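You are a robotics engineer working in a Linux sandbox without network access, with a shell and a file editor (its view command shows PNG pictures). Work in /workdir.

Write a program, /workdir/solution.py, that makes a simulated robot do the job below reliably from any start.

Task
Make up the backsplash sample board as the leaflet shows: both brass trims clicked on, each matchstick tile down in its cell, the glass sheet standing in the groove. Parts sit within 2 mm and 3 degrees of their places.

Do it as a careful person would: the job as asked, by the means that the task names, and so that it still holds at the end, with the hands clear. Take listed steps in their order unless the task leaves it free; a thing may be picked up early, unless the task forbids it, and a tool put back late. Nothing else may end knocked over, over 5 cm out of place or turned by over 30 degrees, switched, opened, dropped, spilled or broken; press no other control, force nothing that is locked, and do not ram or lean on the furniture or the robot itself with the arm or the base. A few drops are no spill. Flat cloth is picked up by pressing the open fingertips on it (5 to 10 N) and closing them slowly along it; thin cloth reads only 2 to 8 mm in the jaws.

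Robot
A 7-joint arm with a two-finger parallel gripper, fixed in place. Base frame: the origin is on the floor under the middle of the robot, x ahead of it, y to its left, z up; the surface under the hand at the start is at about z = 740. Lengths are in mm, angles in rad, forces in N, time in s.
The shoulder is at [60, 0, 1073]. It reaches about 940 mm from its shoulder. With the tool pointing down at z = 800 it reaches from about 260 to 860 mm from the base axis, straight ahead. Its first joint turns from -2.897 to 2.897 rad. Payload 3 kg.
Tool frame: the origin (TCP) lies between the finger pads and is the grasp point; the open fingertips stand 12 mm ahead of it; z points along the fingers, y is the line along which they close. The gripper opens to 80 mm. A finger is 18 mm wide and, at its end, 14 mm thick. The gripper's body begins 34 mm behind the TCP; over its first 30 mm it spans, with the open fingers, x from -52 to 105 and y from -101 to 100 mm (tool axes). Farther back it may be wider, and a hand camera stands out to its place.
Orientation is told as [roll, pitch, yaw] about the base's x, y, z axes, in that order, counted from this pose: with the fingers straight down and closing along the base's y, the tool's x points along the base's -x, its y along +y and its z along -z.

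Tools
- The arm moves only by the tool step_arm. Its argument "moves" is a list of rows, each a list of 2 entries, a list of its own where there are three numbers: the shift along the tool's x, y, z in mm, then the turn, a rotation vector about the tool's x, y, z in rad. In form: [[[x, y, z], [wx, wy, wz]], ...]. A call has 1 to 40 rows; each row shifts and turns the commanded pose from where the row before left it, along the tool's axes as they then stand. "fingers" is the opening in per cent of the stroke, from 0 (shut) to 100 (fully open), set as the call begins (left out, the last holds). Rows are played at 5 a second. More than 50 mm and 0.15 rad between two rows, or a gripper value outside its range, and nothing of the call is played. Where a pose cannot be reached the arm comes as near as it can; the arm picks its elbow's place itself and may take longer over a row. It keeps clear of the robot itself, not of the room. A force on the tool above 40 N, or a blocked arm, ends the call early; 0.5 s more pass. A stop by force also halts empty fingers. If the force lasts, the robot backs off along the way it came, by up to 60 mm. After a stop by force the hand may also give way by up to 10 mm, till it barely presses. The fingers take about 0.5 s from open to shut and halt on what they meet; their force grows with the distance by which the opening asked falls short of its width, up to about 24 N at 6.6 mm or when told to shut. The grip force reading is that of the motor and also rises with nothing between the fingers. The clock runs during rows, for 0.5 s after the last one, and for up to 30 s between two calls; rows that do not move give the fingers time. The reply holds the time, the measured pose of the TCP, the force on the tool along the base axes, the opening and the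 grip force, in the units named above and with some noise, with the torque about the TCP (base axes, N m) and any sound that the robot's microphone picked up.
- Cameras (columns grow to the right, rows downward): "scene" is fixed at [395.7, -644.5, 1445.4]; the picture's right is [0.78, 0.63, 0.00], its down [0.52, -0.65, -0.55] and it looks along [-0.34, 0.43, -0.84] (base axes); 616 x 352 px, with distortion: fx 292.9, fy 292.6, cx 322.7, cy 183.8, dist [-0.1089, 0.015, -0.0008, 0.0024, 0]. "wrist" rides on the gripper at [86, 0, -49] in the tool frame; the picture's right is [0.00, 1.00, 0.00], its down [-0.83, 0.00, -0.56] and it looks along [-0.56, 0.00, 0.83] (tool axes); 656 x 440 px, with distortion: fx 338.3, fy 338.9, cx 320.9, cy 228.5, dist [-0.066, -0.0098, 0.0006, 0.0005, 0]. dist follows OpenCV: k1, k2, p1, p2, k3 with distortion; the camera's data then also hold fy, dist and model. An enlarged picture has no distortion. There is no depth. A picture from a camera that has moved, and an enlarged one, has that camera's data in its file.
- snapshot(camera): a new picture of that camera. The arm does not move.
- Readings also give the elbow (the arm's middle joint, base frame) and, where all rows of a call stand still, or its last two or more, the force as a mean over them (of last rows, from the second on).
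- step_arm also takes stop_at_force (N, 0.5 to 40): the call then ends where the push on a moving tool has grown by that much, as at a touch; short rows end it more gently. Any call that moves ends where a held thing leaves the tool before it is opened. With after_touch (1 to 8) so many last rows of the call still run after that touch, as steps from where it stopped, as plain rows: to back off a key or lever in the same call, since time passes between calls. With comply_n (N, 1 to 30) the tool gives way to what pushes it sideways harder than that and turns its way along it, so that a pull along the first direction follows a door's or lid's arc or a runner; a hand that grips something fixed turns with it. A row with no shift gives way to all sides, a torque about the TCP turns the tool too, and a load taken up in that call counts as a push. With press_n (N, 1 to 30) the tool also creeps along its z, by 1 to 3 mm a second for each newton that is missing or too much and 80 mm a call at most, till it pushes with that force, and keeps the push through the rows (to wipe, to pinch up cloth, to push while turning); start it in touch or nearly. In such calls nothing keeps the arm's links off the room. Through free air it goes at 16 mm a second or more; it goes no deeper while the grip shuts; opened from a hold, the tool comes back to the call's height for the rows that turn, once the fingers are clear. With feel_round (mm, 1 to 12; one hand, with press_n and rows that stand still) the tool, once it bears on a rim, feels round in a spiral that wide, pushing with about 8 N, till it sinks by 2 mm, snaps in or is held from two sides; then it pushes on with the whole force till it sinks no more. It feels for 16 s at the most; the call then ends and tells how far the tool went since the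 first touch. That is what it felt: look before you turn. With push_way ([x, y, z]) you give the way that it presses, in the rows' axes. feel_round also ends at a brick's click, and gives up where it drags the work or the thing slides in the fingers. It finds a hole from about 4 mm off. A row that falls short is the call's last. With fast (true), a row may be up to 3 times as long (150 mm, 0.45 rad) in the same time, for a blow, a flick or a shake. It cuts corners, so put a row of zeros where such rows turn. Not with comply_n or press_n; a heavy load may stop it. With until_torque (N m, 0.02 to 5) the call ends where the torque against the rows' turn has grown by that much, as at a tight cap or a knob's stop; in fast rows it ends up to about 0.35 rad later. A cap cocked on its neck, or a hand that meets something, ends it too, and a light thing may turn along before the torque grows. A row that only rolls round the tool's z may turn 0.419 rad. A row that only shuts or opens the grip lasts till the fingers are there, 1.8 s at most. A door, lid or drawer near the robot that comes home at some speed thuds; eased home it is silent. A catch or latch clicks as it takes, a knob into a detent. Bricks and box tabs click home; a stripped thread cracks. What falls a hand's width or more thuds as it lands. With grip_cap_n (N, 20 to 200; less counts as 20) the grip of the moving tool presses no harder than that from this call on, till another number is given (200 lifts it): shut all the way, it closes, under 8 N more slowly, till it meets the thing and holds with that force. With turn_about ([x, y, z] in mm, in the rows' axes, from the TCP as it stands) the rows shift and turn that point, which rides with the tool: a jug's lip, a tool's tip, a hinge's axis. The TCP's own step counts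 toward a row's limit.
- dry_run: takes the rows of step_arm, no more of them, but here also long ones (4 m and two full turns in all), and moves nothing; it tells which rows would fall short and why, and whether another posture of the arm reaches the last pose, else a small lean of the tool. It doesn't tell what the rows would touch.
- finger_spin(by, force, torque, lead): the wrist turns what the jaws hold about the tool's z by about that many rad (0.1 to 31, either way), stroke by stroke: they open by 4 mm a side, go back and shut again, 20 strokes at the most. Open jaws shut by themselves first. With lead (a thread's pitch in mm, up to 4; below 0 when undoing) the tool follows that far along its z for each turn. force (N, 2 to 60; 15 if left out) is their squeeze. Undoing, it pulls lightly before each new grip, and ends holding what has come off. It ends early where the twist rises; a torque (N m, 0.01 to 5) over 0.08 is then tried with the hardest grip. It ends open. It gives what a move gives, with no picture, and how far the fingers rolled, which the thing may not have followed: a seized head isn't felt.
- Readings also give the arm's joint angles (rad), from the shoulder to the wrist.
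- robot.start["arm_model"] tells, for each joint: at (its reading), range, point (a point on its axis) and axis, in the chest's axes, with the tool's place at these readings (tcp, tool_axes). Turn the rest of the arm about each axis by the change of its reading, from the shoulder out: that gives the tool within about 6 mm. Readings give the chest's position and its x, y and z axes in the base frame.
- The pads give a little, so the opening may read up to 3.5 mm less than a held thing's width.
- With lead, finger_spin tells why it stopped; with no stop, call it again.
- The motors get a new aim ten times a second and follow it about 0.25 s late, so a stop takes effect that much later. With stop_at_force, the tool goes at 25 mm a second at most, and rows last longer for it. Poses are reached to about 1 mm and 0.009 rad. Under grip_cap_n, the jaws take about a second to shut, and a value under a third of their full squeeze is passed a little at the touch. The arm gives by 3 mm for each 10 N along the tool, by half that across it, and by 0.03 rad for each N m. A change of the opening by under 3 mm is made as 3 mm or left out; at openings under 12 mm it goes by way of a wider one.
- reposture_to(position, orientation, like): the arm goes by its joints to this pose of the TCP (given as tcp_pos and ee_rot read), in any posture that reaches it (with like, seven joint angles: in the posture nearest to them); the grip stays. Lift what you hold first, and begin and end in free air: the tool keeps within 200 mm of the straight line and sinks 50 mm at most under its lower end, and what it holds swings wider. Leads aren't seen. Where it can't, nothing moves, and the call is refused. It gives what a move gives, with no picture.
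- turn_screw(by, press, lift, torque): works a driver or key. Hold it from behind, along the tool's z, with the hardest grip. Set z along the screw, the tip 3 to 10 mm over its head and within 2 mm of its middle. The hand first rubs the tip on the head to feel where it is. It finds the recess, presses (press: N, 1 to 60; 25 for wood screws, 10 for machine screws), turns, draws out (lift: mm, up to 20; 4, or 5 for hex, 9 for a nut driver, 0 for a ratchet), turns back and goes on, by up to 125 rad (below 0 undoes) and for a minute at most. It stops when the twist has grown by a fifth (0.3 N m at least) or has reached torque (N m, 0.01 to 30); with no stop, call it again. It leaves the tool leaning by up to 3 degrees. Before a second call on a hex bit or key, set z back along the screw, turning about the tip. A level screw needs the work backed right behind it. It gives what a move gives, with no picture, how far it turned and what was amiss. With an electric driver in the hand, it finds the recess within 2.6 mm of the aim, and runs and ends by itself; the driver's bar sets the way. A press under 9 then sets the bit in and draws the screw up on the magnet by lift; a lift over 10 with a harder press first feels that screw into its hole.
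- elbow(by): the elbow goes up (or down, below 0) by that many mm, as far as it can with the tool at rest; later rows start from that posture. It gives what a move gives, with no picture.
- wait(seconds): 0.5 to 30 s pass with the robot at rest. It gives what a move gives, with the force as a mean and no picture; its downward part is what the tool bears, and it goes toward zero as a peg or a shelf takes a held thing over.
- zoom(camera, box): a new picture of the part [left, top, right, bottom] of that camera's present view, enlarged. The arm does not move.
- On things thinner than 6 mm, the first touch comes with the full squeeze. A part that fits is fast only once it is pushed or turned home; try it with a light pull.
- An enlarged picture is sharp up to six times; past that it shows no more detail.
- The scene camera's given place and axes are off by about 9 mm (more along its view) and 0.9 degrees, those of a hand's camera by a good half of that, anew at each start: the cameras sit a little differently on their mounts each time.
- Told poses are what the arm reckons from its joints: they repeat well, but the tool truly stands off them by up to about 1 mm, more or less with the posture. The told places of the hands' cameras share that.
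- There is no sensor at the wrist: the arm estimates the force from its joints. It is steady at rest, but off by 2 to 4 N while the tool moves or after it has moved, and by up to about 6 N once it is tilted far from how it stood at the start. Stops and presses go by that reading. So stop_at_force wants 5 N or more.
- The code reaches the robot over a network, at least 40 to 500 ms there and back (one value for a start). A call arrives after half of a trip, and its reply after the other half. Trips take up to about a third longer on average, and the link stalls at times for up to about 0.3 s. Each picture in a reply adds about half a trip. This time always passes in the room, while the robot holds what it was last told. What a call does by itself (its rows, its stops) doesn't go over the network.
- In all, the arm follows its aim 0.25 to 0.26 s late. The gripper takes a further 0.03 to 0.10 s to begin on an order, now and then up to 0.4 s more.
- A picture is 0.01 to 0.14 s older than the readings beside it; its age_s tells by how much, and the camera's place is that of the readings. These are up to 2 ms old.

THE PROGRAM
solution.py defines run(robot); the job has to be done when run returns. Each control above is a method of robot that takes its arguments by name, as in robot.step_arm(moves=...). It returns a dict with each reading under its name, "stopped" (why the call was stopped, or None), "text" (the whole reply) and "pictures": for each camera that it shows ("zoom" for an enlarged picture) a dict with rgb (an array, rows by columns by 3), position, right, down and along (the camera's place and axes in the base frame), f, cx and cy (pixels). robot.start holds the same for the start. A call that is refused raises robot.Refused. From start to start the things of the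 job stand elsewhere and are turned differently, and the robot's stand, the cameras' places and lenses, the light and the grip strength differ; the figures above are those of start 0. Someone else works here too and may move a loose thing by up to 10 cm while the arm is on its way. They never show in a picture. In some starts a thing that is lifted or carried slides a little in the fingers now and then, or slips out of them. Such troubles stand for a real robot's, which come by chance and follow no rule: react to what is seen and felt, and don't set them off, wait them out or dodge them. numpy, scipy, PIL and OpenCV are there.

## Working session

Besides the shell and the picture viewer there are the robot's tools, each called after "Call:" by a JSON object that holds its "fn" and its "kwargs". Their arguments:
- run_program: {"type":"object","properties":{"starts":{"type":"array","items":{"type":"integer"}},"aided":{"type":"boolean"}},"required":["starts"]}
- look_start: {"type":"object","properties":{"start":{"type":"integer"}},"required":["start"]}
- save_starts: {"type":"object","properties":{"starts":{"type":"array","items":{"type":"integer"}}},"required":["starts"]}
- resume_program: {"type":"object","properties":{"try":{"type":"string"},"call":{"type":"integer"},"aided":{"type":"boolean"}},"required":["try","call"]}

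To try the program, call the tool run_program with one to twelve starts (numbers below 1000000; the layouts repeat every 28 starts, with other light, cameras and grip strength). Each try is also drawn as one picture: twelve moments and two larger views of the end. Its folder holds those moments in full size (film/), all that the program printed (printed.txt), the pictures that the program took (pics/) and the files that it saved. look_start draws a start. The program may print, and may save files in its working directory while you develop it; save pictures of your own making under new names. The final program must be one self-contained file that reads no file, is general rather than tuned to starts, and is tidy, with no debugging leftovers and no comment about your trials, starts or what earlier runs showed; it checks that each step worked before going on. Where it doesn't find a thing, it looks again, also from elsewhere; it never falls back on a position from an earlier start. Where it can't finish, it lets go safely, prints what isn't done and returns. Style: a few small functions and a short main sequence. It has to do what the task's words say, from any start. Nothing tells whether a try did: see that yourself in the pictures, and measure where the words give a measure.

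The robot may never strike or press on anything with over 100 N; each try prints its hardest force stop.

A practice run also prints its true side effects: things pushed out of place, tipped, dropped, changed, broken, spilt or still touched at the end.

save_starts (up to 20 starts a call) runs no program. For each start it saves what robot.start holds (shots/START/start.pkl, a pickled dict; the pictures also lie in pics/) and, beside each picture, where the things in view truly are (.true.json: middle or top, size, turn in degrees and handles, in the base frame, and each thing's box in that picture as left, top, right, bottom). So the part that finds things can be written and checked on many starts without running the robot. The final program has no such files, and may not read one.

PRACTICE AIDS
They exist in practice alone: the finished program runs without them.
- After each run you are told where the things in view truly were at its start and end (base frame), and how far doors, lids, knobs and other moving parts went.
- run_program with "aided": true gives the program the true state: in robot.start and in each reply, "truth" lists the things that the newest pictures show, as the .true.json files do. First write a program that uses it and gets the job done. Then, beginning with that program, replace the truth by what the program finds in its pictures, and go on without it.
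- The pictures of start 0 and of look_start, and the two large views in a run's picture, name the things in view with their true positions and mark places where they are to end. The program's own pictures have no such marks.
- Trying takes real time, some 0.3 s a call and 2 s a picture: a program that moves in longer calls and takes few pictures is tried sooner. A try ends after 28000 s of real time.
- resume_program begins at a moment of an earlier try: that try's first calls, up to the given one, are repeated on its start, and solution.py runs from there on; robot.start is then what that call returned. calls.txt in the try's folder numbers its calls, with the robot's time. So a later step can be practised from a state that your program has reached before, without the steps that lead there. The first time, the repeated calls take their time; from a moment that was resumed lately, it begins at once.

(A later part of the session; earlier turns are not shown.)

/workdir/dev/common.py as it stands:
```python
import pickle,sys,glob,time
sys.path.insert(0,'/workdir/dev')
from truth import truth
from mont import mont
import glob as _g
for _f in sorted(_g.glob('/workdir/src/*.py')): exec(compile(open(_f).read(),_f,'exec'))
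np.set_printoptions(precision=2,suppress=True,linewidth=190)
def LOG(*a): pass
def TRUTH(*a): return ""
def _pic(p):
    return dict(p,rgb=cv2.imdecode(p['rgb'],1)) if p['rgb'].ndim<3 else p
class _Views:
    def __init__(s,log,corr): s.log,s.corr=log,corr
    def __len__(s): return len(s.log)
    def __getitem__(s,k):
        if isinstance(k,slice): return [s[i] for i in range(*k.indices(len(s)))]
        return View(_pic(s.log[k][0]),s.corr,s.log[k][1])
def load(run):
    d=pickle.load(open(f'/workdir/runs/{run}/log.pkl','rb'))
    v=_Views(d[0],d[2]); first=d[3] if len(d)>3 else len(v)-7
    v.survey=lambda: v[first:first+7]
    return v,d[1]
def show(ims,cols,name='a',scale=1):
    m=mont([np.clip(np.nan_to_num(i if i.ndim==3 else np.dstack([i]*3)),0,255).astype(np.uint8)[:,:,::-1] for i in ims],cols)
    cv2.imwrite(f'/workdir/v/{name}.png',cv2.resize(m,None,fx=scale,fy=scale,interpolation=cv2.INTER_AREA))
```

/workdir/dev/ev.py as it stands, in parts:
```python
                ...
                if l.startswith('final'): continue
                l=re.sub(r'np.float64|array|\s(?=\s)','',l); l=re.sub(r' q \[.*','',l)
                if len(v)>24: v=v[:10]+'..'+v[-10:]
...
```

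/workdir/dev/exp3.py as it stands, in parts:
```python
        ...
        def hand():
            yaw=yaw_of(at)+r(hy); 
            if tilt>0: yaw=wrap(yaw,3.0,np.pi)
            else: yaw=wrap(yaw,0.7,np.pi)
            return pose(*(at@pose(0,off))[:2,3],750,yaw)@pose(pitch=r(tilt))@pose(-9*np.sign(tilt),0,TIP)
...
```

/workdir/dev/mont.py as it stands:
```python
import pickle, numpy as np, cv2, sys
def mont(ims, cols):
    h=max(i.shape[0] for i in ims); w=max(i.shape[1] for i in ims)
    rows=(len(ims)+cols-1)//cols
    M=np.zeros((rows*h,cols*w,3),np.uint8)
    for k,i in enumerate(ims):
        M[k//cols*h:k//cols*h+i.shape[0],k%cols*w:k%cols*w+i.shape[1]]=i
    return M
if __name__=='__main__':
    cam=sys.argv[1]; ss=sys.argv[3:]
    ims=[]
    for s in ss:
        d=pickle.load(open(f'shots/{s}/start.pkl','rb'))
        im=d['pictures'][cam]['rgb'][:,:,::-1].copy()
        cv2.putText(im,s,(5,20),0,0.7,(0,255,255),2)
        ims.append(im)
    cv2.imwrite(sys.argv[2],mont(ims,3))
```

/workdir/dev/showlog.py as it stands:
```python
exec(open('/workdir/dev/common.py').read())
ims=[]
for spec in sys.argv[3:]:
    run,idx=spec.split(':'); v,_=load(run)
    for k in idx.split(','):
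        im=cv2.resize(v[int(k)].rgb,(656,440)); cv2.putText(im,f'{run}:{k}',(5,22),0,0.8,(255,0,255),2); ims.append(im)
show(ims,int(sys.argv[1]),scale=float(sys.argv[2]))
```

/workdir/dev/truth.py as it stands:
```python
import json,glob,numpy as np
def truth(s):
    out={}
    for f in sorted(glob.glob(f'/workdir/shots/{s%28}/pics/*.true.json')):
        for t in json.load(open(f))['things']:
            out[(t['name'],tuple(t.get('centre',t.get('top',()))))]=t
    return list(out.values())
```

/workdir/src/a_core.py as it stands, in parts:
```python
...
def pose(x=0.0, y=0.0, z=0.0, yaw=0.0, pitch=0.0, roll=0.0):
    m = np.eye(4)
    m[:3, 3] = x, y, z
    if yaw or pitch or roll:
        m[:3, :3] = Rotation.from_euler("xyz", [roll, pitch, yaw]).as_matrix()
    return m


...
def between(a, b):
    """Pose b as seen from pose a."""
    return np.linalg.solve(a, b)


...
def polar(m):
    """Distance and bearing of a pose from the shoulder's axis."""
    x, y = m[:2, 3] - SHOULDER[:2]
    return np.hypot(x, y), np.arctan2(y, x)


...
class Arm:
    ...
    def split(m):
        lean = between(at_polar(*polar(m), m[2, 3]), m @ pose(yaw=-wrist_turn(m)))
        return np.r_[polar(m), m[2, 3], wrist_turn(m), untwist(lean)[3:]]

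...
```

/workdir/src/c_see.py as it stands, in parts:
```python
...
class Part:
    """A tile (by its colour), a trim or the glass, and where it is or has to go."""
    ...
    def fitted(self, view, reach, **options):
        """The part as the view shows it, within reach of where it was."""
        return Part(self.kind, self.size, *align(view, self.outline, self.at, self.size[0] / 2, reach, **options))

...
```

Call:
{"fn": "run_program", "kwargs": {"starts": [12,13,14,15,16,17,18,19], "aided": true}}

```text
start 12: the program ran to its end; ended at 730 s after 389 calls; force stops 1, the hardest at 40 N; side effects: none; picture: runs/025_start12/film.png
truly, at the start (base frame, mm): medium matchstick tile middle [711.0, 382.0, 745.0], turned -91.0 degrees; short matchstick tile middle [427.0, -131.0, 745.0], turned 66.0 degrees; medium matchstick tile middle [360.0, 132.0, 745.0], turned -39.0 degrees; long matchstick tile middle [566.0, -293.0, 745.0], turned -75.0 degrees; long matchstick tile middle [383.0, 433.0, 745.0], turned 11.0 degrees; short matchstick tile middle [712.0, 210.0, 745.0], turned -124.0 degrees; medium matchstick tile middle [639.0, -384.0, 745.0], turned 82.0 degrees; medium matchstick tile middle [355.0, -91.0, 745.0], turned 153.0 degrees; medium matchstick tile middle [499.0, 325.0, 745.0], turned 160.0 degrees; medium matchstick tile middle [472.0, 191.0, 745.0], turned -20.0 degrees; short matchstick tile middle [533.0, 274.0, 745.0], turned 12.0 degrees; long matchstick tile middle [514.0, 414.0, 745.0], turned 77.0 degrees; long matchstick tile middle [751.0, -328.0, 745.0], turned -60.0 degrees; short matchstick tile middle [399.0, -400.0, 745.0], turned 1.0 degrees; long matchstick tile middle [706.0, -449.0,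 745.0], turned 54.0 degrees; short matchstick tile middle [443.0, -339.0, 745.0], turned 152.0 degrees
truly, at the end (base frame, mm): medium matchstick tile middle [592.0, 13.0, 766.0], turned -90.0 degrees; short matchstick tile middle [535.0, 78.0, 766.0], turned 90.0 degrees; medium matchstick tile middle [630.0, -65.0, 766.0], turned -90.0 degrees; long matchstick tile middle [611.0, 52.0, 766.0], turned -90.0 degrees; long matchstick tile middle [611.0, -52.0, 766.0], turned -90.0 degrees; short matchstick tile middle [592.0, 78.0, 766.0], turned -90.0 degrees; medium matchstick tile middle [630.0, 65.0, 766.0], turned 90.0 degrees; medium matchstick tile middle [573.0, -12.0, 766.0], turned 90.0 degrees; medium matchstick tile middle [572.0, 65.0, 766.0], turned 90.0 degrees; medium matchstick tile middle [592.0, -65.0, 766.0], turned -90.0 degrees; short matchstick tile middle [573.0, -78.0, 766.0], turned -91.0 degrees; long matchstick tile middle [553.0, 52.0, 766.0], turned 90.0 degrees; long matchstick tile middle [554.0, -52.0, 766.0], turned -90.0 degrees; short matchstick tile middle [630.0, 0.0, 766.0], turned 90.0 degrees; long matchstick tile middle [535.0, 0.0, 766.0], turned 90.0 degrees; short matchstick tile middle [535.0, -78.0, 766.0], turned 90.0 degrees
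The board is made up.

start 13: the program ran to its end; ended at 592 s after 358 calls; force stops 0; side effects: none; picture: runs/025_start13/film.png
truly, at the start (base frame, mm): medium matchstick tile middle [626.0, 222.0, 745.0], turned -16.0 degrees; short matchstick tile middle [443.0, -314.0, 745.0], turned -46.0 degrees; medium matchstick tile middle [569.0, 296.0, 745.0], turned 72.0 degrees; long matchstick tile middle [369.0, 2.0, 745.0], turned 94.0 degrees; long matchstick tile middle [728.0, 396.0, 745.0], turned -61.0 degrees; short matchstick tile middle [641.0, 365.0, 745.0], turned 31.0 degrees; medium matchstick tile middle [632.0, -377.0, 745.0], turned 80.0 degrees; medium matchstick tile middle [813.0, -268.0, 745.0], turned -43.0 degrees; medium matchstick tile middle [323.0, 515.0, 745.0], turned -140.0 degrees; medium matchstick tile middle [522.0, 467.0, 745.0], turned 51.0 degrees; short matchstick tile middle [360.0, 241.0, 745.0], turned 4.0 degrees; long matchstick tile middle [701.0, 121.0, 745.0], turned -127.0 degrees; long matchstick tile middle [688.0, -41.0, 745.0], turned -106.0 degrees; short matchstick tile middle [697.0, -222.0, 745.0], turned 167.0 degrees; long matchstick tile middle [573.0, -275.0, 745.0], turned 150.0 degrees; short matchstick tile middle [403.0, -144.0, 745.0], turned 88.0 degrees
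truly, at the end (base frame, mm): medium matchstick tile middle [542.0, 63.0, 766.0], turned -90.0 degrees; short matchstick tile middle [484.0, 128.0, 766.0], turned 91.0 degrees; medium matchstick tile middle [580.0, -15.0, 766.0], turned 90.0 degrees; long matchstick tile middle [561.0, 102.0, 766.0], turned 90.0 degrees; long matchstick tile middle [560.0, -2.0, 766.0], turned -90.0 degrees; short matchstick tile middle [542.0, 128.0, 766.0], turned 91.0 degrees; medium matchstick tile middle [580.0, 115.0, 766.0], turned 90.0 degrees; medium matchstick tile middle [522.0, 37.0, 766.0], turned -90.0 degrees; medium matchstick tile middle [523.0, 115.0, 766.0], turned 90.0 degrees; medium matchstick tile middle [542.0, -15.0, 766.0], turned 90.0 degrees; short matchstick tile middle [522.0, -28.0, 766.0], turned -90.0 degrees; long matchstick tile middle [503.0, 102.0, 766.0], turned -90.0 degrees; long matchstick tile middle [503.0, -2.0, 766.0], turned -90.0 degrees; short matchstick tile middle [580.0, 50.0, 766.0], turned -90.0 degrees; long matchstick tile middle [485.0, 50.0, 766.0], turned -89.0 degrees; short matchstick tile middle [484.0, -28.0, 766.0], turned 90.0 degrees
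The board is made up.

start 14: the program ran to its end; ended at 835 s after 394 calls; force stops 0; side effects: none; picture: runs/025_start14/film.png
truly, at the start (base frame, mm): medium matchstick tile middle [821.0, -5.0, 745.0], turned 87.0 degrees; short matchstick tile middle [503.0, -252.0, 745.0], turned 175.0 degrees; medium matchstick tile middle [700.0, 185.0, 745.0], turned -101.0 degrees; long matchstick tile middle [375.0, -132.0, 745.0], turned 53.0 degrees; long matchstick tile middle [349.0, 370.0, 745.0], turned -20.0 degrees; short matchstick tile middle [630.0, 292.0, 745.0], turned 49.0 degrees; medium matchstick tile middle [745.0, -136.0, 745.0], turned 18.0 degrees; medium matchstick tile middle [432.0, -426.0, 745.0], turned -68.0 degrees; medium matchstick tile middle [708.0, 254.0, 745.0], turned -5.0 degrees; medium matchstick tile middle [560.0, 375.0, 745.0], turned -12.0 degrees; short matchstick tile middle [441.0, 203.0, 745.0], turned 6.0 degrees; long matchstick tile middle [508.0, 271.0, 745.0], turned -151.0 degrees; long matchstick tile middle [552.0, -347.0, 745.0], turned -121.0 degrees; short matchstick tile middle [753.0, 16.0, 745.0], turned -21.0 degrees; long matchstick tile middle [795.0, -484.0, 745.0], turned 135.0 degrees; short matchstick tile middle [696.0, -396.0, 745.0], turned -21.0 degrees
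truly, at the end (base frame, mm): medium matchstick tile middle [592.0, -37.0, 766.0], turned 90.0 degrees; short matchstick tile middle [534.0, 28.0, 766.0], turned -90.0 degrees; medium matchstick tile middle [629.0, -115.0, 766.0], turned 90.0 degrees; long matchstick tile middle [611.0, 2.0, 766.0], turned 90.0 degrees; long matchstick tile middle [610.0, -102.0, 766.0], turned -90.0 degrees; short matchstick tile middle [592.0, 28.0, 766.0], turned 90.0 degrees; medium matchstick tile middle [630.0, 15.0, 766.0], turned 90.0 degrees; medium matchstick tile middle [573.0, -63.0, 766.0], turned -90.0 degrees; medium matchstick tile middle [572.0, 15.0, 766.0], turned -90.0 degrees; medium matchstick tile middle [592.0, -115.0, 766.0], turned -90.0 degrees; short matchstick tile middle [573.0, -128.0, 766.0], turned -90.0 degrees; long matchstick tile middle [553.0, 2.0, 766.0], turned 90.0 degrees; long matchstick tile middle [554.0, -102.0, 766.0], turned -90.0 degrees; short matchstick tile middle [630.0, -50.0, 766.0], turned -90.0 degrees; long matchstick tile middle [535.0, -50.0, 766.0], turned 90.0 degrees; short matchstick tile middle [534.0, -128.0, 766.0], turned -90.0 degrees
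The board is made up.

start 15: the program ran to its end; ended at 741 s after 426 calls; force stops 4, the hardest at 40 N; side effects: none; picture: runs/025_start15/film.png
truly, at the start (base frame, mm): medium matchstick tile middle [699.0, 273.0, 745.0], turned 114.0 degrees; short matchstick tile middle [494.0, -337.0, 745.0], turned -32.0 degrees; medium matchstick tile middle [611.0, 335.0, 745.0], turned 28.0 degrees; long matchstick tile middle [314.0, 93.0, 745.0], turned 54.0 degrees; long matchstick tile middle [346.0, 318.0, 745.0], turned 150.0 degrees; short matchstick tile middle [711.0, 67.0, 745.0], turned -87.0 degrees; medium matchstick tile middle [563.0, -217.0, 745.0], turned 0.0 degrees; medium matchstick tile middle [435.0, -255.0, 745.0], turned 117.0 degrees; medium matchstick tile middle [401.0, 232.0, 745.0], turned 7.0 degrees; medium matchstick tile middle [560.0, 454.0, 745.0], turned -146.0 degrees; short matchstick tile middle [483.0, 336.0, 745.0], turned -21.0 degrees; long matchstick tile middle [601.0, 269.0, 745.0], turned -4.0 degrees; long matchstick tile middle [691.0, -340.0, 745.0], turned 165.0 degrees; short matchstick tile middle [409.0, 74.0, 745.0], turned 140.0 degrees; long matchstick tile middle [796.0, -134.0, 745.0], turned -138.0 degrees; short matchstick tile middle [295.0, -56.0, 745.0], turned -82.0 degrees
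truly, at the end (base frame, mm): medium matchstick tile middle [579.0, 165.0, 766.0], turned 90.0 degrees; short matchstick tile middle [580.0, 100.0, 766.0], turned 91.0 degrees; medium matchstick tile middle [579.0, 35.0, 766.0], turned 90.0 degrees; long matchstick tile middle [561.0, 152.0, 766.0], turned 90.0 degrees; long matchstick tile middle [485.0, 100.0, 766.0], turned 90.0 degrees; short matchstick tile middle [542.0, 178.0, 766.0], turned -90.0 degrees; medium matchstick tile middle [542.0, 113.0, 766.0], turned 89.0 degrees; medium matchstick tile middle [522.0, 87.0, 766.0], turned 90.0 degrees; medium matchstick tile middle [523.0, 165.0, 766.0], turned 90.0 degrees; medium matchstick tile middle [541.0, 35.0, 766.0], turned 90.0 degrees; short matchstick tile middle [523.0, 22.0, 766.0], turned -90.0 degrees; long matchstick tile middle [504.0, 152.0, 766.0], turned 90.0 degrees; long matchstick tile middle [504.0, 48.0, 766.0], turned -90.0 degrees; short matchstick tile middle [485.0, 178.0, 766.0], turned -90.0 degrees; long matchstick tile middle [561.0, 48.0, 766.0], turned -90.0 degrees; short matchstick tile middle [484.0, 22.0, 766.0], turned 90.0 degrees
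The board is made up.

start 16: the program ran to its end; ended at 2420 s after 1120 calls; force stops 0; side effects: none; picture: runs/025_start16/film.png
truly, at the start (base frame, mm): medium matchstick tile middle [660.0, 302.0, 745.0], turned 36.0 degrees; short matchstick tile middle [445.0, -22.0, 745.0], turned -107.0 degrees; medium matchstick tile middle [451.0, 143.0, 745.0], turned 92.0 degrees; long matchstick tile middle [614.0, -325.0, 745.0], turned -96.0 degrees; long matchstick tile middle [364.0, 140.0, 745.0], turned -23.0 degrees; short matchstick tile middle [615.0, 539.0, 745.0], turned 143.0 degrees; medium matchstick tile middle [438.0, -374.0, 745.0], turned -135.0 degrees; medium matchstick tile middle [542.0, -305.0, 745.0], turned -18.0 degrees; medium matchstick tile middle [745.0, 250.0, 745.0], turned 150.0 degrees; medium matchstick tile middle [719.0, 428.0, 745.0], turned 164.0 degrees; short matchstick tile middle [548.0, 294.0, 745.0], turned -33.0 degrees; long matchstick tile middle [755.0, 183.0, 745.0], turned 8.0 degrees; long matchstick tile middle [753.0, 100.0, 745.0], turned -42.0 degrees; short matchstick tile middle [452.0, 43.0, 745.0], turned 58.0 degrees; long matchstick tile middle [783.0, -318.0, 745.0], turned -17.0 degrees; short matchstick tile middle [381.0, -208.0, 745.0], turned 34.0 degrees
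truly, at the end (base frame, mm): medium matchstick tile middle [634.0, 115.0, 769.0], turned 90.0 degrees; short matchstick tile middle [535.0, 128.0, 766.0], turned -91.0 degrees; medium matchstick tile middle [535.0, 63.0, 766.0], turned 90.0 degrees; long matchstick tile middle [610.0, 102.0, 766.0], turned -90.0 degrees; long matchstick tile middle [458.0, 38.0, 745.0], turned -85.0 degrees; short matchstick tile middle [535.0, -28.0, 766.0], turned 90.0 degrees; medium matchstick tile middle [591.0, 63.0, 766.0], turned -90.0 degrees; medium matchstick tile middle [592.0, -15.0, 766.0], turned 90.0 degrees; medium matchstick tile middle [572.0, 115.0, 766.0], turned 90.0 degrees; medium matchstick tile middle [573.0, 37.0, 766.0], turned 90.0 degrees; short matchstick tile middle [572.0, -28.0, 766.0], turned -90.0 degrees; long matchstick tile middle [554.0, 102.0, 766.0], turned 90.0 degrees; long matchstick tile middle [554.0, -2.0, 766.0], turned -90.0 degrees; short matchstick tile middle [631.0, 50.0, 768.0], turned 90.0 degrees; long matchstick tile middle [610.0, -2.0, 766.0], turned 90.0 degrees; short matchstick tile middle [592.0, 128.0, 766.0], turned 89.0 degrees
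blue part: the arm did not get where it was sent
blue part: it was not found
blue part: it was not found
white part: the arm did not get where it was sent
white part: it did not go home
grey part: it did not go home
grey part: it did not go home
grey part: it did not go home
Not done: part 5 (blue), part 17 (grey)

start 17: the program ran to its end; ended at 2770 s after 1124 calls; force stops 0; side effects: none; picture: runs/025_start17/film.png
truly, at the start (base frame, mm): medium matchstick tile middle [454.0, 659.0, 745.0], turned -89.0 degrees; short matchstick tile middle [519.0, 197.0, 745.0], turned -51.0 degrees; medium matchstick tile middle [409.0, 734.0, 745.0], turned 18.0 degrees; long matchstick tile middle [668.0, 187.0, 745.0], turned -91.0 degrees; long matchstick tile middle [41.0, 524.0, 745.0], turned -28.0 degrees; short matchstick tile middle [176.0, 424.0, 745.0], turned -162.0 degrees; medium matchstick tile middle [676.0, 476.0, 745.0], turned 52.0 degrees; medium matchstick tile middle [752.0, 450.0, 745.0], turned -76.0 degrees; medium matchstick tile middle [250.0, 747.0, 745.0], turned 141.0 degrees; medium matchstick tile middle [151.0, 697.0, 745.0], turned 27.0 degrees; short matchstick tile middle [299.0, 537.0, 745.0], turned 13.0 degrees; long matchstick tile middle [51.0, 639.0, 745.0], turned -129.0 degrees; long matchstick tile middle [749.0, 162.0, 745.0], turned 44.0 degrees; short matchstick tile middle [776.0, 288.0, 745.0], turned 70.0 degrees; long matchstick tile middle [860.0, 198.0, 745.0], turned 38.0 degrees; short matchstick tile middle [351.0, 294.0, 745.0], turned 118.0 degrees
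truly, at the end (base frame, mm): medium matchstick tile middle [470.0, 491.0, 766.0], turned -45.0 degrees; short matchstick tile middle [393.0, 433.0, 766.0], turned -46.0 degrees; medium matchstick tile middle [562.0, 399.0, 766.0], turned -45.0 degrees; long matchstick tile middle [466.0, 468.0, 766.0], turned -45.0 degrees; long matchstick tile middle [539.0, 395.0, 766.0], turned -45.0 degrees; short matchstick tile middle [434.0, 474.0, 766.0], turned 135.0 degrees; medium matchstick tile middle [480.0, 427.0, 766.0], turned 135.0 degrees; medium matchstick tile middle [752.0, 450.0, 745.0], turned -76.0 degrees; medium matchstick tile middle [430.0, 451.0, 766.0], turned 135.0 degrees; medium matchstick tile middle [535.0, 372.0, 766.0], turned -45.0 degrees; short matchstick tile middle [531.0, 350.0, 766.0], turned -44.0 degrees; long matchstick tile middle [425.0, 428.0, 766.0], turned 135.0 degrees; long matchstick tile middle [499.0, 355.0, 766.0], turned 135.0 degrees; short matchstick tile middle [516.0, 445.0, 766.0], turned 135.0 degrees; long matchstick tile middle [449.0, 378.0, 766.0], turned 135.0 degrees; short matchstick tile middle [504.0, 323.0, 766.0], turned 135.0 degrees
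brass part: it did not go home
white part: it could not be picked up
white part: it could not be picked up
white part: it could not be picked up
Not done: part 12 (white)

start 18: the program ran to its end; ended at 698 s after 422 calls; force stops 0; side effects: none; picture: runs/025_start18/film.png
truly, at the start (base frame, mm): medium matchstick tile middle [677.0, 150.0, 745.0], turned 97.0 degrees; short matchstick tile middle [495.0, -267.0, 745.0], turned 67.0 degrees; medium matchstick tile middle [594.0, 314.0, 745.0], turned -28.0 degrees; long matchstick tile middle [453.0, -170.0, 745.0], turned -67.0 degrees; long matchstick tile middle [453.0, 166.0, 745.0], turned -157.0 degrees; short matchstick tile middle [793.0, 151.0, 745.0], turned -137.0 degrees; medium matchstick tile middle [657.0, -412.0, 745.0], turned 62.0 degrees; medium matchstick tile middle [534.0, -482.0, 745.0], turned -4.0 degrees; medium matchstick tile middle [863.0, 308.0, 745.0], turned 35.0 degrees; medium matchstick tile middle [783.0, 303.0, 745.0], turned -125.0 degrees; short matchstick tile middle [508.0, 97.0, 745.0], turned -18.0 degrees; long matchstick tile middle [488.0, 361.0, 745.0], turned -114.0 degrees; long matchstick tile middle [777.0, -350.0, 745.0], turned 17.0 degrees; short matchstick tile middle [682.0, -328.0, 745.0], turned 115.0 degrees; long matchstick tile middle [796.0, -459.0, 745.0], turned 90.0 degrees; short matchstick tile middle [470.0, -336.0, 745.0], turned -15.0 degrees
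truly, at the end (base frame, mm): medium matchstick tile middle [679.0, 15.0, 766.0], turned 90.0 degrees; short matchstick tile middle [679.0, -50.0, 766.0], turned 90.0 degrees; medium matchstick tile middle [679.0, -115.0, 766.0], turned -90.0 degrees; long matchstick tile middle [661.0, 2.0, 766.0], turned -90.0 degrees; long matchstick tile middle [660.0, -102.0, 766.0], turned 90.0 degrees; short matchstick tile middle [642.0, 28.0, 766.0], turned -90.0 degrees; medium matchstick tile middle [641.0, -37.0, 766.0], turned 90.0 degrees; medium matchstick tile middle [642.0, -115.0, 766.0], turned 90.0 degrees; medium matchstick tile middle [622.0, 15.0, 766.0], turned 90.0 degrees; medium matchstick tile middle [623.0, -63.0, 766.0], turned -90.0 degrees; short matchstick tile middle [623.0, -128.0, 766.0], turned -90.0 degrees; long matchstick tile middle [604.0, 2.0, 766.0], turned -90.0 degrees; long matchstick tile middle [604.0, -102.0, 766.0], turned 90.0 degrees; short matchstick tile middle [584.0, 28.0, 766.0], turned 90.0 degrees; long matchstick tile middle [584.0, -50.0, 766.0], turned 90.0 degrees; short matchstick tile middle [585.0, -128.0, 766.0], turned 90.0 degrees
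The board is made up.

start 19: the program ran to its end; ended at 936 s after 499 calls; force stops 0; side effects: none; picture: runs/025_start19/film.png
truly, at the start (base frame, mm): medium matchstick tile middle [772.0, 523.0, 745.0], turned -43.0 degrees; short matchstick tile middle [404.0, -255.0, 745.0], turned -17.0 degrees; medium matchstick tile middle [447.0, 122.0, 745.0], turned -160.0 degrees; long matchstick tile middle [463.0, -39.0, 745.0], turned 150.0 degrees; long matchstick tile middle [738.0, 430.0, 745.0], turned 17.0 degrees; short matchstick tile middle [656.0, 495.0, 745.0], turned -23.0 degrees; medium matchstick tile middle [593.0, -224.0, 745.0], turned 106.0 degrees; medium matchstick tile middle [770.0, -340.0, 745.0], turned 122.0 degrees; medium matchstick tile middle [661.0, 337.0, 745.0], turned 115.0 degrees; medium matchstick tile middle [563.0, 470.0, 745.0], turned -83.0 degrees; short matchstick tile middle [589.0, 376.0, 745.0], turned -21.0 degrees; long matchstick tile middle [515.0, 282.0, 745.0], turned -34.0 degrees; long matchstick tile middle [775.0, 66.0, 745.0], turned 94.0 degrees; short matchstick tile middle [775.0, -189.0, 745.0], turned 136.0 degrees; long matchstick tile middle [859.0, -165.0, 745.0], turned 119.0 degrees; short matchstick tile middle [651.0, -289.0, 745.0], turned -55.0 degrees
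truly, at the end (base frame, mm): medium matchstick tile middle [642.0, 113.0, 766.0], turned -90.0 degrees; short matchstick tile middle [679.0, 100.0, 766.0], turned -90.0 degrees; medium matchstick tile middle [680.0, 35.0, 766.0], turned -90.0 degrees; long matchstick tile middle [661.0, 152.0, 766.0], turned 90.0 degrees; long matchstick tile middle [661.0, 48.0, 766.0], turned -90.0 degrees; short matchstick tile middle [641.0, 178.0, 766.0], turned -90.0 degrees; medium matchstick tile middle [680.0, 165.0, 766.0], turned 89.0 degrees; medium matchstick tile middle [622.0, 87.0, 766.0], turned 90.0 degrees; medium matchstick tile middle [622.0, 165.0, 766.0], turned 90.0 degrees; medium matchstick tile middle [642.0, 35.0, 766.0], turned -90.0 degrees; short matchstick tile middle [622.0, 22.0, 766.0], turned -90.0 degrees; long matchstick tile middle [604.0, 152.0, 766.0], turned -90.0 degrees; long matchstick tile middle [604.0, 48.0, 766.0], turned 90.0 degrees; short matchstick tile middle [584.0, 178.0, 766.0], turned 90.0 degrees; long matchstick tile middle [585.0, 100.0, 766.0], turned 90.0 degrees; short matchstick tile middle [585.0, 22.0, 766.0], turned -90.0 degrees
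Not done: part 16 (white)
```

```bash
cd /workdir; python dev/ev.py runs/025_start{12..19}; python dev/ev.py 025_start16:4 14 | cut -c1-200;  python dev/ev.py 025_start16:7 0; grep -h "left the\|TROUBLE the arm" runs/025_start16/log.txt | cut -c1-260; python dev/ev.py 025_start17:11 14 | cut -c1-150; grep ^final runs/025_start19/log.txt | sed -n '16p'
```

```text
025_start12 0:f40 1:sl 4:sv 18:ge2
025_start13 18:ge
025_start14 2:rp 4:pf 8:sl 15:sl 16:sl 18:ge
025_start15 2:rp 6:rp 15:pf 17:sl6,f407 18:ge,rp
025_start16 2:ns4,sw12,rp 3:pf,ns4,sw12 4:sv9,tr3,slip2,rp 5:tr,slip2,rp 13:ns,sw4 15:ns5,tr,lo,sw16 16:ns12,tr3,lo3,sw36 18:ge,rp
025_start17 0:ns4,tr,lo,sw12 4:sl 6:pf 8:pf 11:sv41,tr3,rp27 13:rp 15:sl 16:sl 18:ge
025_start18 10:sl 12:pf 14:pf,sl2 15:sl 16:sl 18:ge
025_start19 1:sl 3:pf 5:pf5 8:sl 10:pf 14:sl2 16:sl 18:ge2
025_start16 ===== 4 blue 74.0 call 267
grip [450.87 143.5 ] 416.38 [0. 0.] 74.0 80.0 turn -0.3
v42 hover (([ 0.05, -1.04, -0.13]), (1.0)) | true medium [0.5 0.1 0. ] yaw -1 tilt 0
gripped 74.0 73.3 24.6 -0.31
v43 in hand [ 0.36 0.19 -10.4 ] [0.36 0.19] 1.0 0.45 | true medium [ 1. 0.1 -10.2] yaw 90 tilt 0
 EVENT 275 630.8 None stopped in row 10: the held thing left the tool; the commanded pose is now the measured one [591.9, 32.9, 809.0] 0.0
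TROUBLE the arm did not get where it was sent t: 630.8 | tcp_pos: [591.9, 32.9, 809.0] | ee_rot: [0.003, 0.004, 0.007] | force: [0.0, -1.0, 0.8] | torque: [0.2, -0.1, 0.0
v44 survey again
v45 v46 v4..9 v50 v51 survey again
v52 v53 v5..6 v57 v58 survey again
v59 v60 v6..3 v64 v65 survey again
v66 v67 v6..0 v71 v72 TROUBLE it was not found t: 757.5 | tcp_pos: [624.3, -357.3, 1085.8] | ee_rot: [-0.003, 0.501, 2.576] | force: [1.4, 1.2, 1.1] | mean force: [1.36, 
reposture [0.108, -0.222, -0.01, 2.459, -0.005, 0.906, 0.009] [ 0.43 0.06 -0.3 -0. 0. -0. ] None
survey again
025_start16 
  EVENT 275 630.8 None stopped in row 10: the held thing left the tool; the commanded pose is now the measured one [591.9, 32.9, 809.0] 0.0
TROUBLE the arm did not get where it was sent t: 630.8 | tcp_pos: [591.9, 32.9, 809.0] | ee_rot: [0.003, 0.004, 0.007] | force: [0.0, -1.0, 0.8] | torque: [0.2, -0.1, 0.08] | width: 0.0 | grasp_force: 18.2 | joint angles: [0.609, 0.492, -0.504, 2.25, 0.497, 0.
  EVENT 419 950.4 None stopped in row 7: the held thing left the tool; the commanded pose is now the measured one [614.0, -324.7, 869.8] 0.0
TROUBLE the arm did not get where it was sent t: 950.4 | tcp_pos: [614.0, -324.7, 869.8] | ee_rot: [-0.002, 0.0, 1.475] | force: [1.2, 0.1, -0.7] | torque: [0.04, 0.2, 0.02] | width: 0.0 | grasp_force: 18.7 | joint angles: [-0.471, 0.538, -0.063, 1.859, 0.049,
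025_start17 ===== 11 white 74.0 call 353
NO STROKE 0
survey again
v65 v66 v6..9 v70 v71 NO STROKE 0
survey again
v72 v73 v7..6 v77 v78 NO STROKE 0
survey again
v79 v80 v8..3 v84 v85 NO STROKE 0
reposture [0.735, -0.227, 0.035, 2.468, 0.014, 0.897, -0.01] [-0.11 -0.18 -0.56 0. -0. 0. ] None
survey again
v86 v87 v8..0 v91 v92 NO STROKE 0
reposture [0.763, -0.225, 0.014, 2.464, -0.003, 0.902, 0.007] [ 0.13 0.74 -0.18 -0.01 0. -0. ] None
survey again
v93 v94 v9..7 v98 v99 NO STROKE 0
final white [ 1.58  1.43 -0.16] 0.55
```

```bash
cd /workdir; python dev/ev.py 025_start16:2 14 | cut -c1-150;  python dev/ev.py 025_start16:3 12 | cut -c1-150; python dev/ev.py 025_start17:0 11 | cut -c1-150; grep -h "^pressed" runs/025_start16/log.txt | head -2; python dev/showlog.py 3 0.66 025_start16:22,23,24,25,44,45
```

```text
025_start16 ===== 2 teal 74.0 call 64
reposture [0.094, -0.225, 0.0, 2.461, 0.009, 0.906, -0.009] [0.32 0.02 0.39 0.01 0. 0. ] None
grip [659.94 303.29] 672.24 [0. 0.] 74.0 80.0 turn 1.73
v21 hover (([-1. , -0.33, -0.48]), (1.0)) | true medium [-0.7 -1.1 0. ] yaw -0 tilt 0
gripped 74.0 73.3 24.3 -1.63
v22 in hand [ 3.09 0.87 -10.4 ] [3.09 0.87] 0.93 0.41 | true medium [ 0.3 0. -8.5] yaw -90 tilt 0
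down [ 0.55 -0.87 -0.35] 785.6 [1.0, -0.8, 1.0] False
pressed 6.45 [1.0, -0.2, 0.2] 2 tilt 0.0
v23 laid [ 1.39 0.9 -0.1 ] 0.84 | true medium [-0.3 1. 3. ] yaw -0 tilt 71
v24 NOT SEATED [-0.72 2.72 -0.09] 1.0 | true medium [-0.3 1. 3. ] yaw -0 tilt 71
sweep [46. 0. 20.] 0.0 True None
sweep [-46. -0. 18.6] 0.0 True None
sweep [-0. 14.5 18.6] 0.0 True None
sweep [ 0. -6.69 22.88] 0.55 True None
025_start16 ===== 3 white 48.0 call 165
grip [451.99 44.41] 394.5 [0. 0.] 48.0 62.0 turn 2.48
v31 hover (([-1. , 0.29, 0. ]), (1.0)) | true short [-1.2 -0.7 0. ] yaw -0 tilt 0
gripped 48.0 47.3 24.1 -0.51
v32 in hand [ 1.21 0.32 -10.4 ] [1.21 0.32] 1.0 0.5 | true short [-0.3 0.2 -9.9] yaw 90 tilt 0
down [0.48 0.05 4.06] 784.0 [-0.3, -0.7, 2.6] True
pressed 5.56 [0.1, 0.2, 1.4] 2 tilt 0.0
v33 laid [ 0.67 -1. -1.11] 0.77 | true short [-0.3 -3.9 3. ] yaw -1 tilt 31
v34 NOT SEATED [ 0.3 -2.18 -1.42] 0.95 | true short [-0.3 -3.9 3. ] yaw -1 tilt 31
sweep [33. -0. 18.6] 0.0 False [1.6, -0.3, 1.2]
sweep [-33. -0. 18.6] 0.0 True None
sweep [ 0. 14.5 18.6] 0.0 True None
025_start17 ===== 0 brass 114.5 call 30
grip [306.28 650.37] 695.43 [0. 0.] 13.8 27.8 turn -1.34
v15 hover (([-1.09, 0.7 , 0.07]), (0.98)) | true medium [-68.2 88.6 -1. ] yaw -32 tilt 0
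gripped 13.8 13.1 33.9 0.82
v16 in hand [ -0.92 0.41 -11.4 ] [-0.92 0.41] 0.97 0.76 | true medium [-66.8 87.9 -12.5] yaw -32 tilt 0
down [0.74 0.94 4.34] 779.4 [1.3, 1.0, 2.0] True
pressed 3.64 [0.8, 0.3, 3.0] 0 tilt 0.0
v17 laid [ 0.71 -0.53 0.14] 0.71 | true short [-40.3 104.5 -21.6] yaw -32 tilt 0
v18 NOT SEATED [ 0.61 -0.22 -0.01] 0.72 | true short [-40.3 104.5 -21.6] yaw -32 tilt 0
sweep [58.44 0. 23.88] 0.55 True None
sweep [-66.25 -0. 19.6 ] 0.0 True None
pressed 0.68 [0.9, 0.1, 1.9] 1 tilt 0.0
pressed 0.67 [0.4, 1.3, 0.2] 2 tilt 0.0
```

View /workdir/v/a.png

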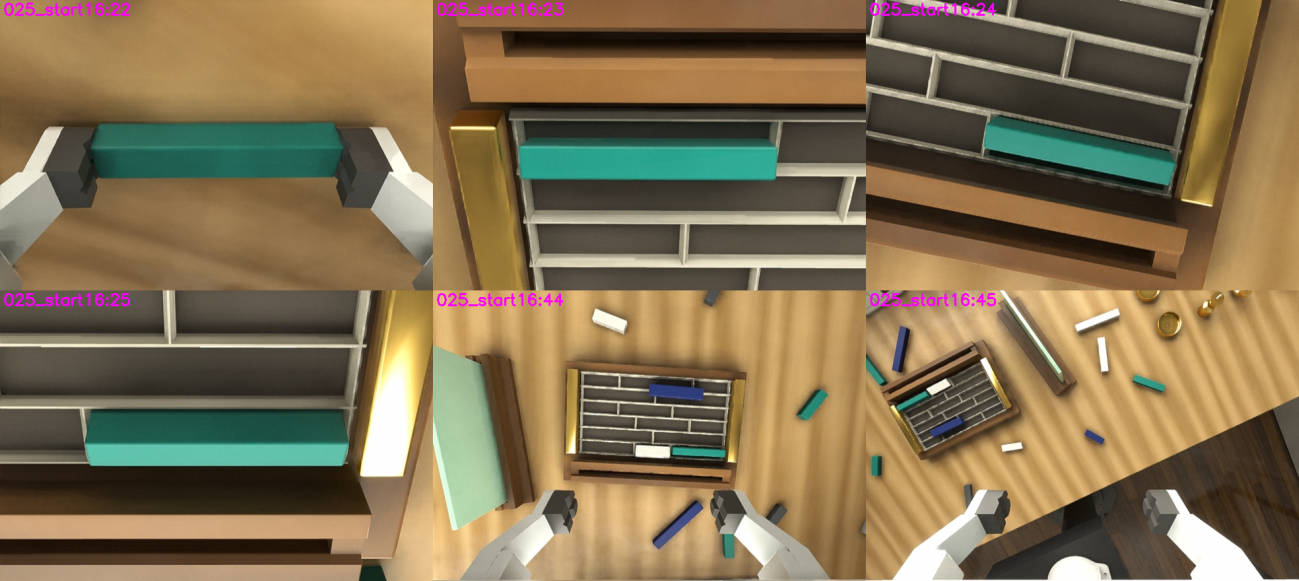

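```bash
cd /workdir; cat > dev/t_inhand2.py <<'E'
exec(open('/workdir/dev/common.py').read())
import re
R=[]
for run in [f'018_start{s}' for s in range(12)]+[f'025_start{s}' for s in range(12,20)]:
    v,_=load(run)
    for sec in open(f'/workdir/runs/{run}/log.txt').read().split('=====')[3:19]:
        ls=sec.split('\n'); kind,L=ls[0].split()[1],float(ls[0].split()[2]); g=None
        for i,l in enumerate(ls):
            if l.startswith('in hand') and ls[i-2].startswith('gripped') and '| true' in l:
                span=float(ls[i-2].split()[1]); view=v[int(ls[i-1].split()[1])]
                nums=[np.array(m.split(),float) for m in re.findall(r'\[([^\]]*)\]',l)]
                if np.abs(nums[2][:2]-nums[0][:2]).max()>6: continue
                nominal=view.hand@pose(*(nums[0][:2]-nums[1]),nums[0][2],np.pi/2*(span>20))
                size=(L,15.,10.); P=lambda at:Part(kind,size,at); o=dict(windows=(2.5,1.2,.7))
                lev=nominal.copy(); lev[2,3]=745
                a=P(nominal).fitted(view,0,refine='xy',**o); b=P(lev).fitted(view,0,refine='xy',**o)
                c=b.fitted(view,0,refine='xyz',windows=(1.2,.7,.5))
                if b.share>.8: R.append([span>20,nominal[2,3]-745,nums[2][0],*[between(view.hand,f.at)[0,3] for f in (a,b,c)],c.at[2,3]-745,polar(view.hand)[0],L,int(run.split('start')[1])])
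R=np.array(R); pickle.dump(R,open('/workdir/dev/inhand.pkl','wb'))
for ends in (0,1):
    r=R[R[:,0]==ends]; print('ends',ends,len(r),'hand dz sd %.2f range'%r[:,1].std(),r[:,1].min().round(1),r[:,1].max().round(1),'fit z mean %.2f sd %.2f'%(r[:,6].mean(),r[:,6].std()))
    for k,n in ((3,'nominal'),(4,'measured'),(5,'xyz')):
        e=r[:,k]-r[:,2]; print('  ',n,'vs truth mean %.2f sd %.2f max %.1f'%(e.mean(),e.std(),np.abs(e).max()),'| vs xyz sd %.2f max %.1f'%((r[:,k]-r[:,5]).std(),np.abs(r[:,k]-r[:,5]).max()))
r=R[R[:,0]==0]; print('per start z',[ (int(s),round(r[r[:,9]==s,6].mean(),1),round(r[r[:,9]==s,6].std(),1)) for s in np.unique(r[:,9])])
E
python dev/t_inhand2.py | sed 's/np.float64//g'
```

```text
ends 0 266 hand dz sd 0.48 range -1.9 1.1 fit z mean -0.24 sd 0.46
   nominal vs truth mean 0.11 sd 0.84 max 2.4 | vs xyz sd 0.58 max 1.9
   measured vs truth mean -0.07 sd 0.75 max 1.8 | vs xyz sd 0.43 max 2.2
   xyz vs truth mean 0.13 sd 0.81 max 2.1 | vs xyz sd 0.00 max 0.0
ends 1 73 hand dz sd 0.62 range -1.9 1.4 fit z mean -0.39 sd 0.37
   nominal vs truth mean -0.07 sd 1.25 max 3.2 | vs xyz sd 0.99 max 3.5
   measured vs truth mean -0.29 sd 0.89 max 2.3 | vs xyz sd 0.52 max 1.8
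   xyz vs truth mean 0.22 sd 0.85 max 1.8 | vs xyz sd 0.00 max 0.0
per start z [(0, (-0.2), (0.2)), (1, (0.5), (0.3)), (2, (-0.3), (0.2)), (3, (-0.3), (0.2)), (4, (-0.4), (0.2)), (5, (-0.7), (0.4)), (6, (0.3), (0.3)), (7, (-0.4), (0.5)), (8, (-0.9), (0.3)), (9, (-0.7), (0.6)), (10, (-0.4), (0.2)), (11, (-0.2), (0.2)), (12, (-0.2), (0.2)), (13, (0.3), (0.2)), (14, (-0.6), (0.3)), (15, (-0.2), (0.4)), (16, (-0.2), (0.2)), (17, (-0.4), (0.2)), (18, (0.0), (0.4)), (19, (0.0), (0.2))]
```

```bash
cd /workdir; python dev/ev.py 025_start17:0,1 80 | grep -E "pressed|down|NOT SE|in hand|laid|snap" | cut -c1-75; for s in 12 13 14 15 16 18 19; do python dev/ev.py 025_start$s:0,1 80 | grep -E "^down|pressed" | awk '{printf "%s ", $0}' | sed 's/\[[^]]*,[^]]*\]//g' | cut -c1-200; echo; done; python dev/showlog.py 3 0.66 025_start17:17,18,23,24,25,26
```

```text
v16 in hand [ -0.92 0.41 -11.4 ] [-0.92 0.41] 0.97 0.76 | true medium [-66.
down [0.74 0.94 4.34] 779.4 [1.3, 1.0, 2.0] True
pressed 3.64 [0.8, 0.3, 3.0] 0 tilt 0.0
v17 laid [ 0.71 -0.53 0.14] 0.71 | true short [-40.3 104.5 -21.6] yaw -32 t
v18 NOT SEATED [ 0.61 -0.22 -0.01] 0.72 | true short [-40.3 104.5 -21.6] ya
pressed 4.48 [-0.7, 0.8, 2.0] 0 tilt 0.0
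v19 laid [-0.41 -1.67 1.09] 0.79 | true short [-40.3 104.5 -21.6] yaw -32 t
v20 NOT SEATED [ 1.07 0.3 -0.62] 0.93 | true short [-40.3 104.5 -21.6] yaw 
pressed 4.13 [0.7, 0.4, 7.6] 0 tilt 0.0
v21 laid [-0.18 -1.69 1.09] 0.8 | true short [-40.3 104.5 -21.6] yaw -32 ti
v22 NOT SEATED [ 1.44 0.22 -0.75] 0.93 | true short [-40.3 104.5 -21.6] yaw
pressed 4.09 [-2.7, 1.0, 6.0] 0 tilt 0.0
v23 laid [ 0.23 -1.54 0.92] 0.79 | true short [-40.3 104.5 -21.6] yaw -32 t
v24 NOT SEATED [ 1.26 0.2 -0.67] 0.93 | true short [-40.3 104.5 -21.6] yaw 
down [0.17 0.91 1.78] 757.9 [-1.3, 0.8, 7.4] False
v27 in hand [ 0.4 0.44 -11.4 ] [0.4 0.44] 1.0 0.74 | true short [-78.2 -70.
down [-0.31 -0.25 -0.18] 779.4 [-0.3, 0.6, 3.0] False
 EVENT 149 343.7 snap None [401.3, 493.0, 784.9] 0.0
pressed -0.18 [-5.3, -5.4, 22.7] 1 tilt 0.0
v28 laid [ 0.57 0.15 -0.07] 0.73 | true short [-40.3 104.5 -21.6] yaw -32 t
v30 in hand [ -0.7 0.06 -11.4 ] [-0.7 0.06] 1.0 0.74 | true short [ 9.4 47.
down [ 0.09 -0.59 -0.21] 785.02 [0.5, 2.1, 4.2] False
 EVENT 166 372.6 snap None [563.3, 330.2, 784.9] 0.0
pressed 0.11 [-6.5, -2.4, 23.1] 2 tilt 0.0
v31 laid [-0.28 0.44 -0.25] 0.88 | true short [-124.5 -62.8 -21.6] yaw 84 t
down [-0.09 0.39 0.24] 779.4  False pressed 0.84  1 tilt 0.0 down [0.14 0.43 0.25] 785.02  False pressed 0.77  2 tilt 0.0 

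down [-0.3 0.37 0.31] 779.4  False pressed 0.21  1 tilt 0.0 down [-0.5 -0.65 -0.01] 785.02  False pressed 0.31  2 tilt 0.0 

down [-0.29 0.12 0.16] 779.4  False pressed 0.16  1 tilt 0.0 down [0.26 0.29 0.48] 784.19  False pressed 0.17  2 tilt 0.0 

down [ 0.37 0.29 -0.23] 779.4  False pressed 0.47  1 tilt 0.0 down [-0.14 0.38 0.53] 785.02  False pressed 0.36  2 tilt 0.0 

down [-0.02 0.73 0.08] 779.4  False pressed 0.68  1 tilt 0.0 down [-0.22 0.41 0.27] 779.4  False pressed 0.67  2 tilt 0.0 

down [-0.08 -0.07 2.48] 779.4  True pressed 0.58  1 tilt 0.0 down [ 0.08 0.51 -0.05] 784.19  False pressed 0.93  2 tilt 0.0 

down [-0.08 0.28 -0.22] 779.4  False pressed 0.68  1 tilt 0.0 down [-0.17 0.5 -0.58] 785.02  False pressed 0.44  2 tilt 0.0 
```

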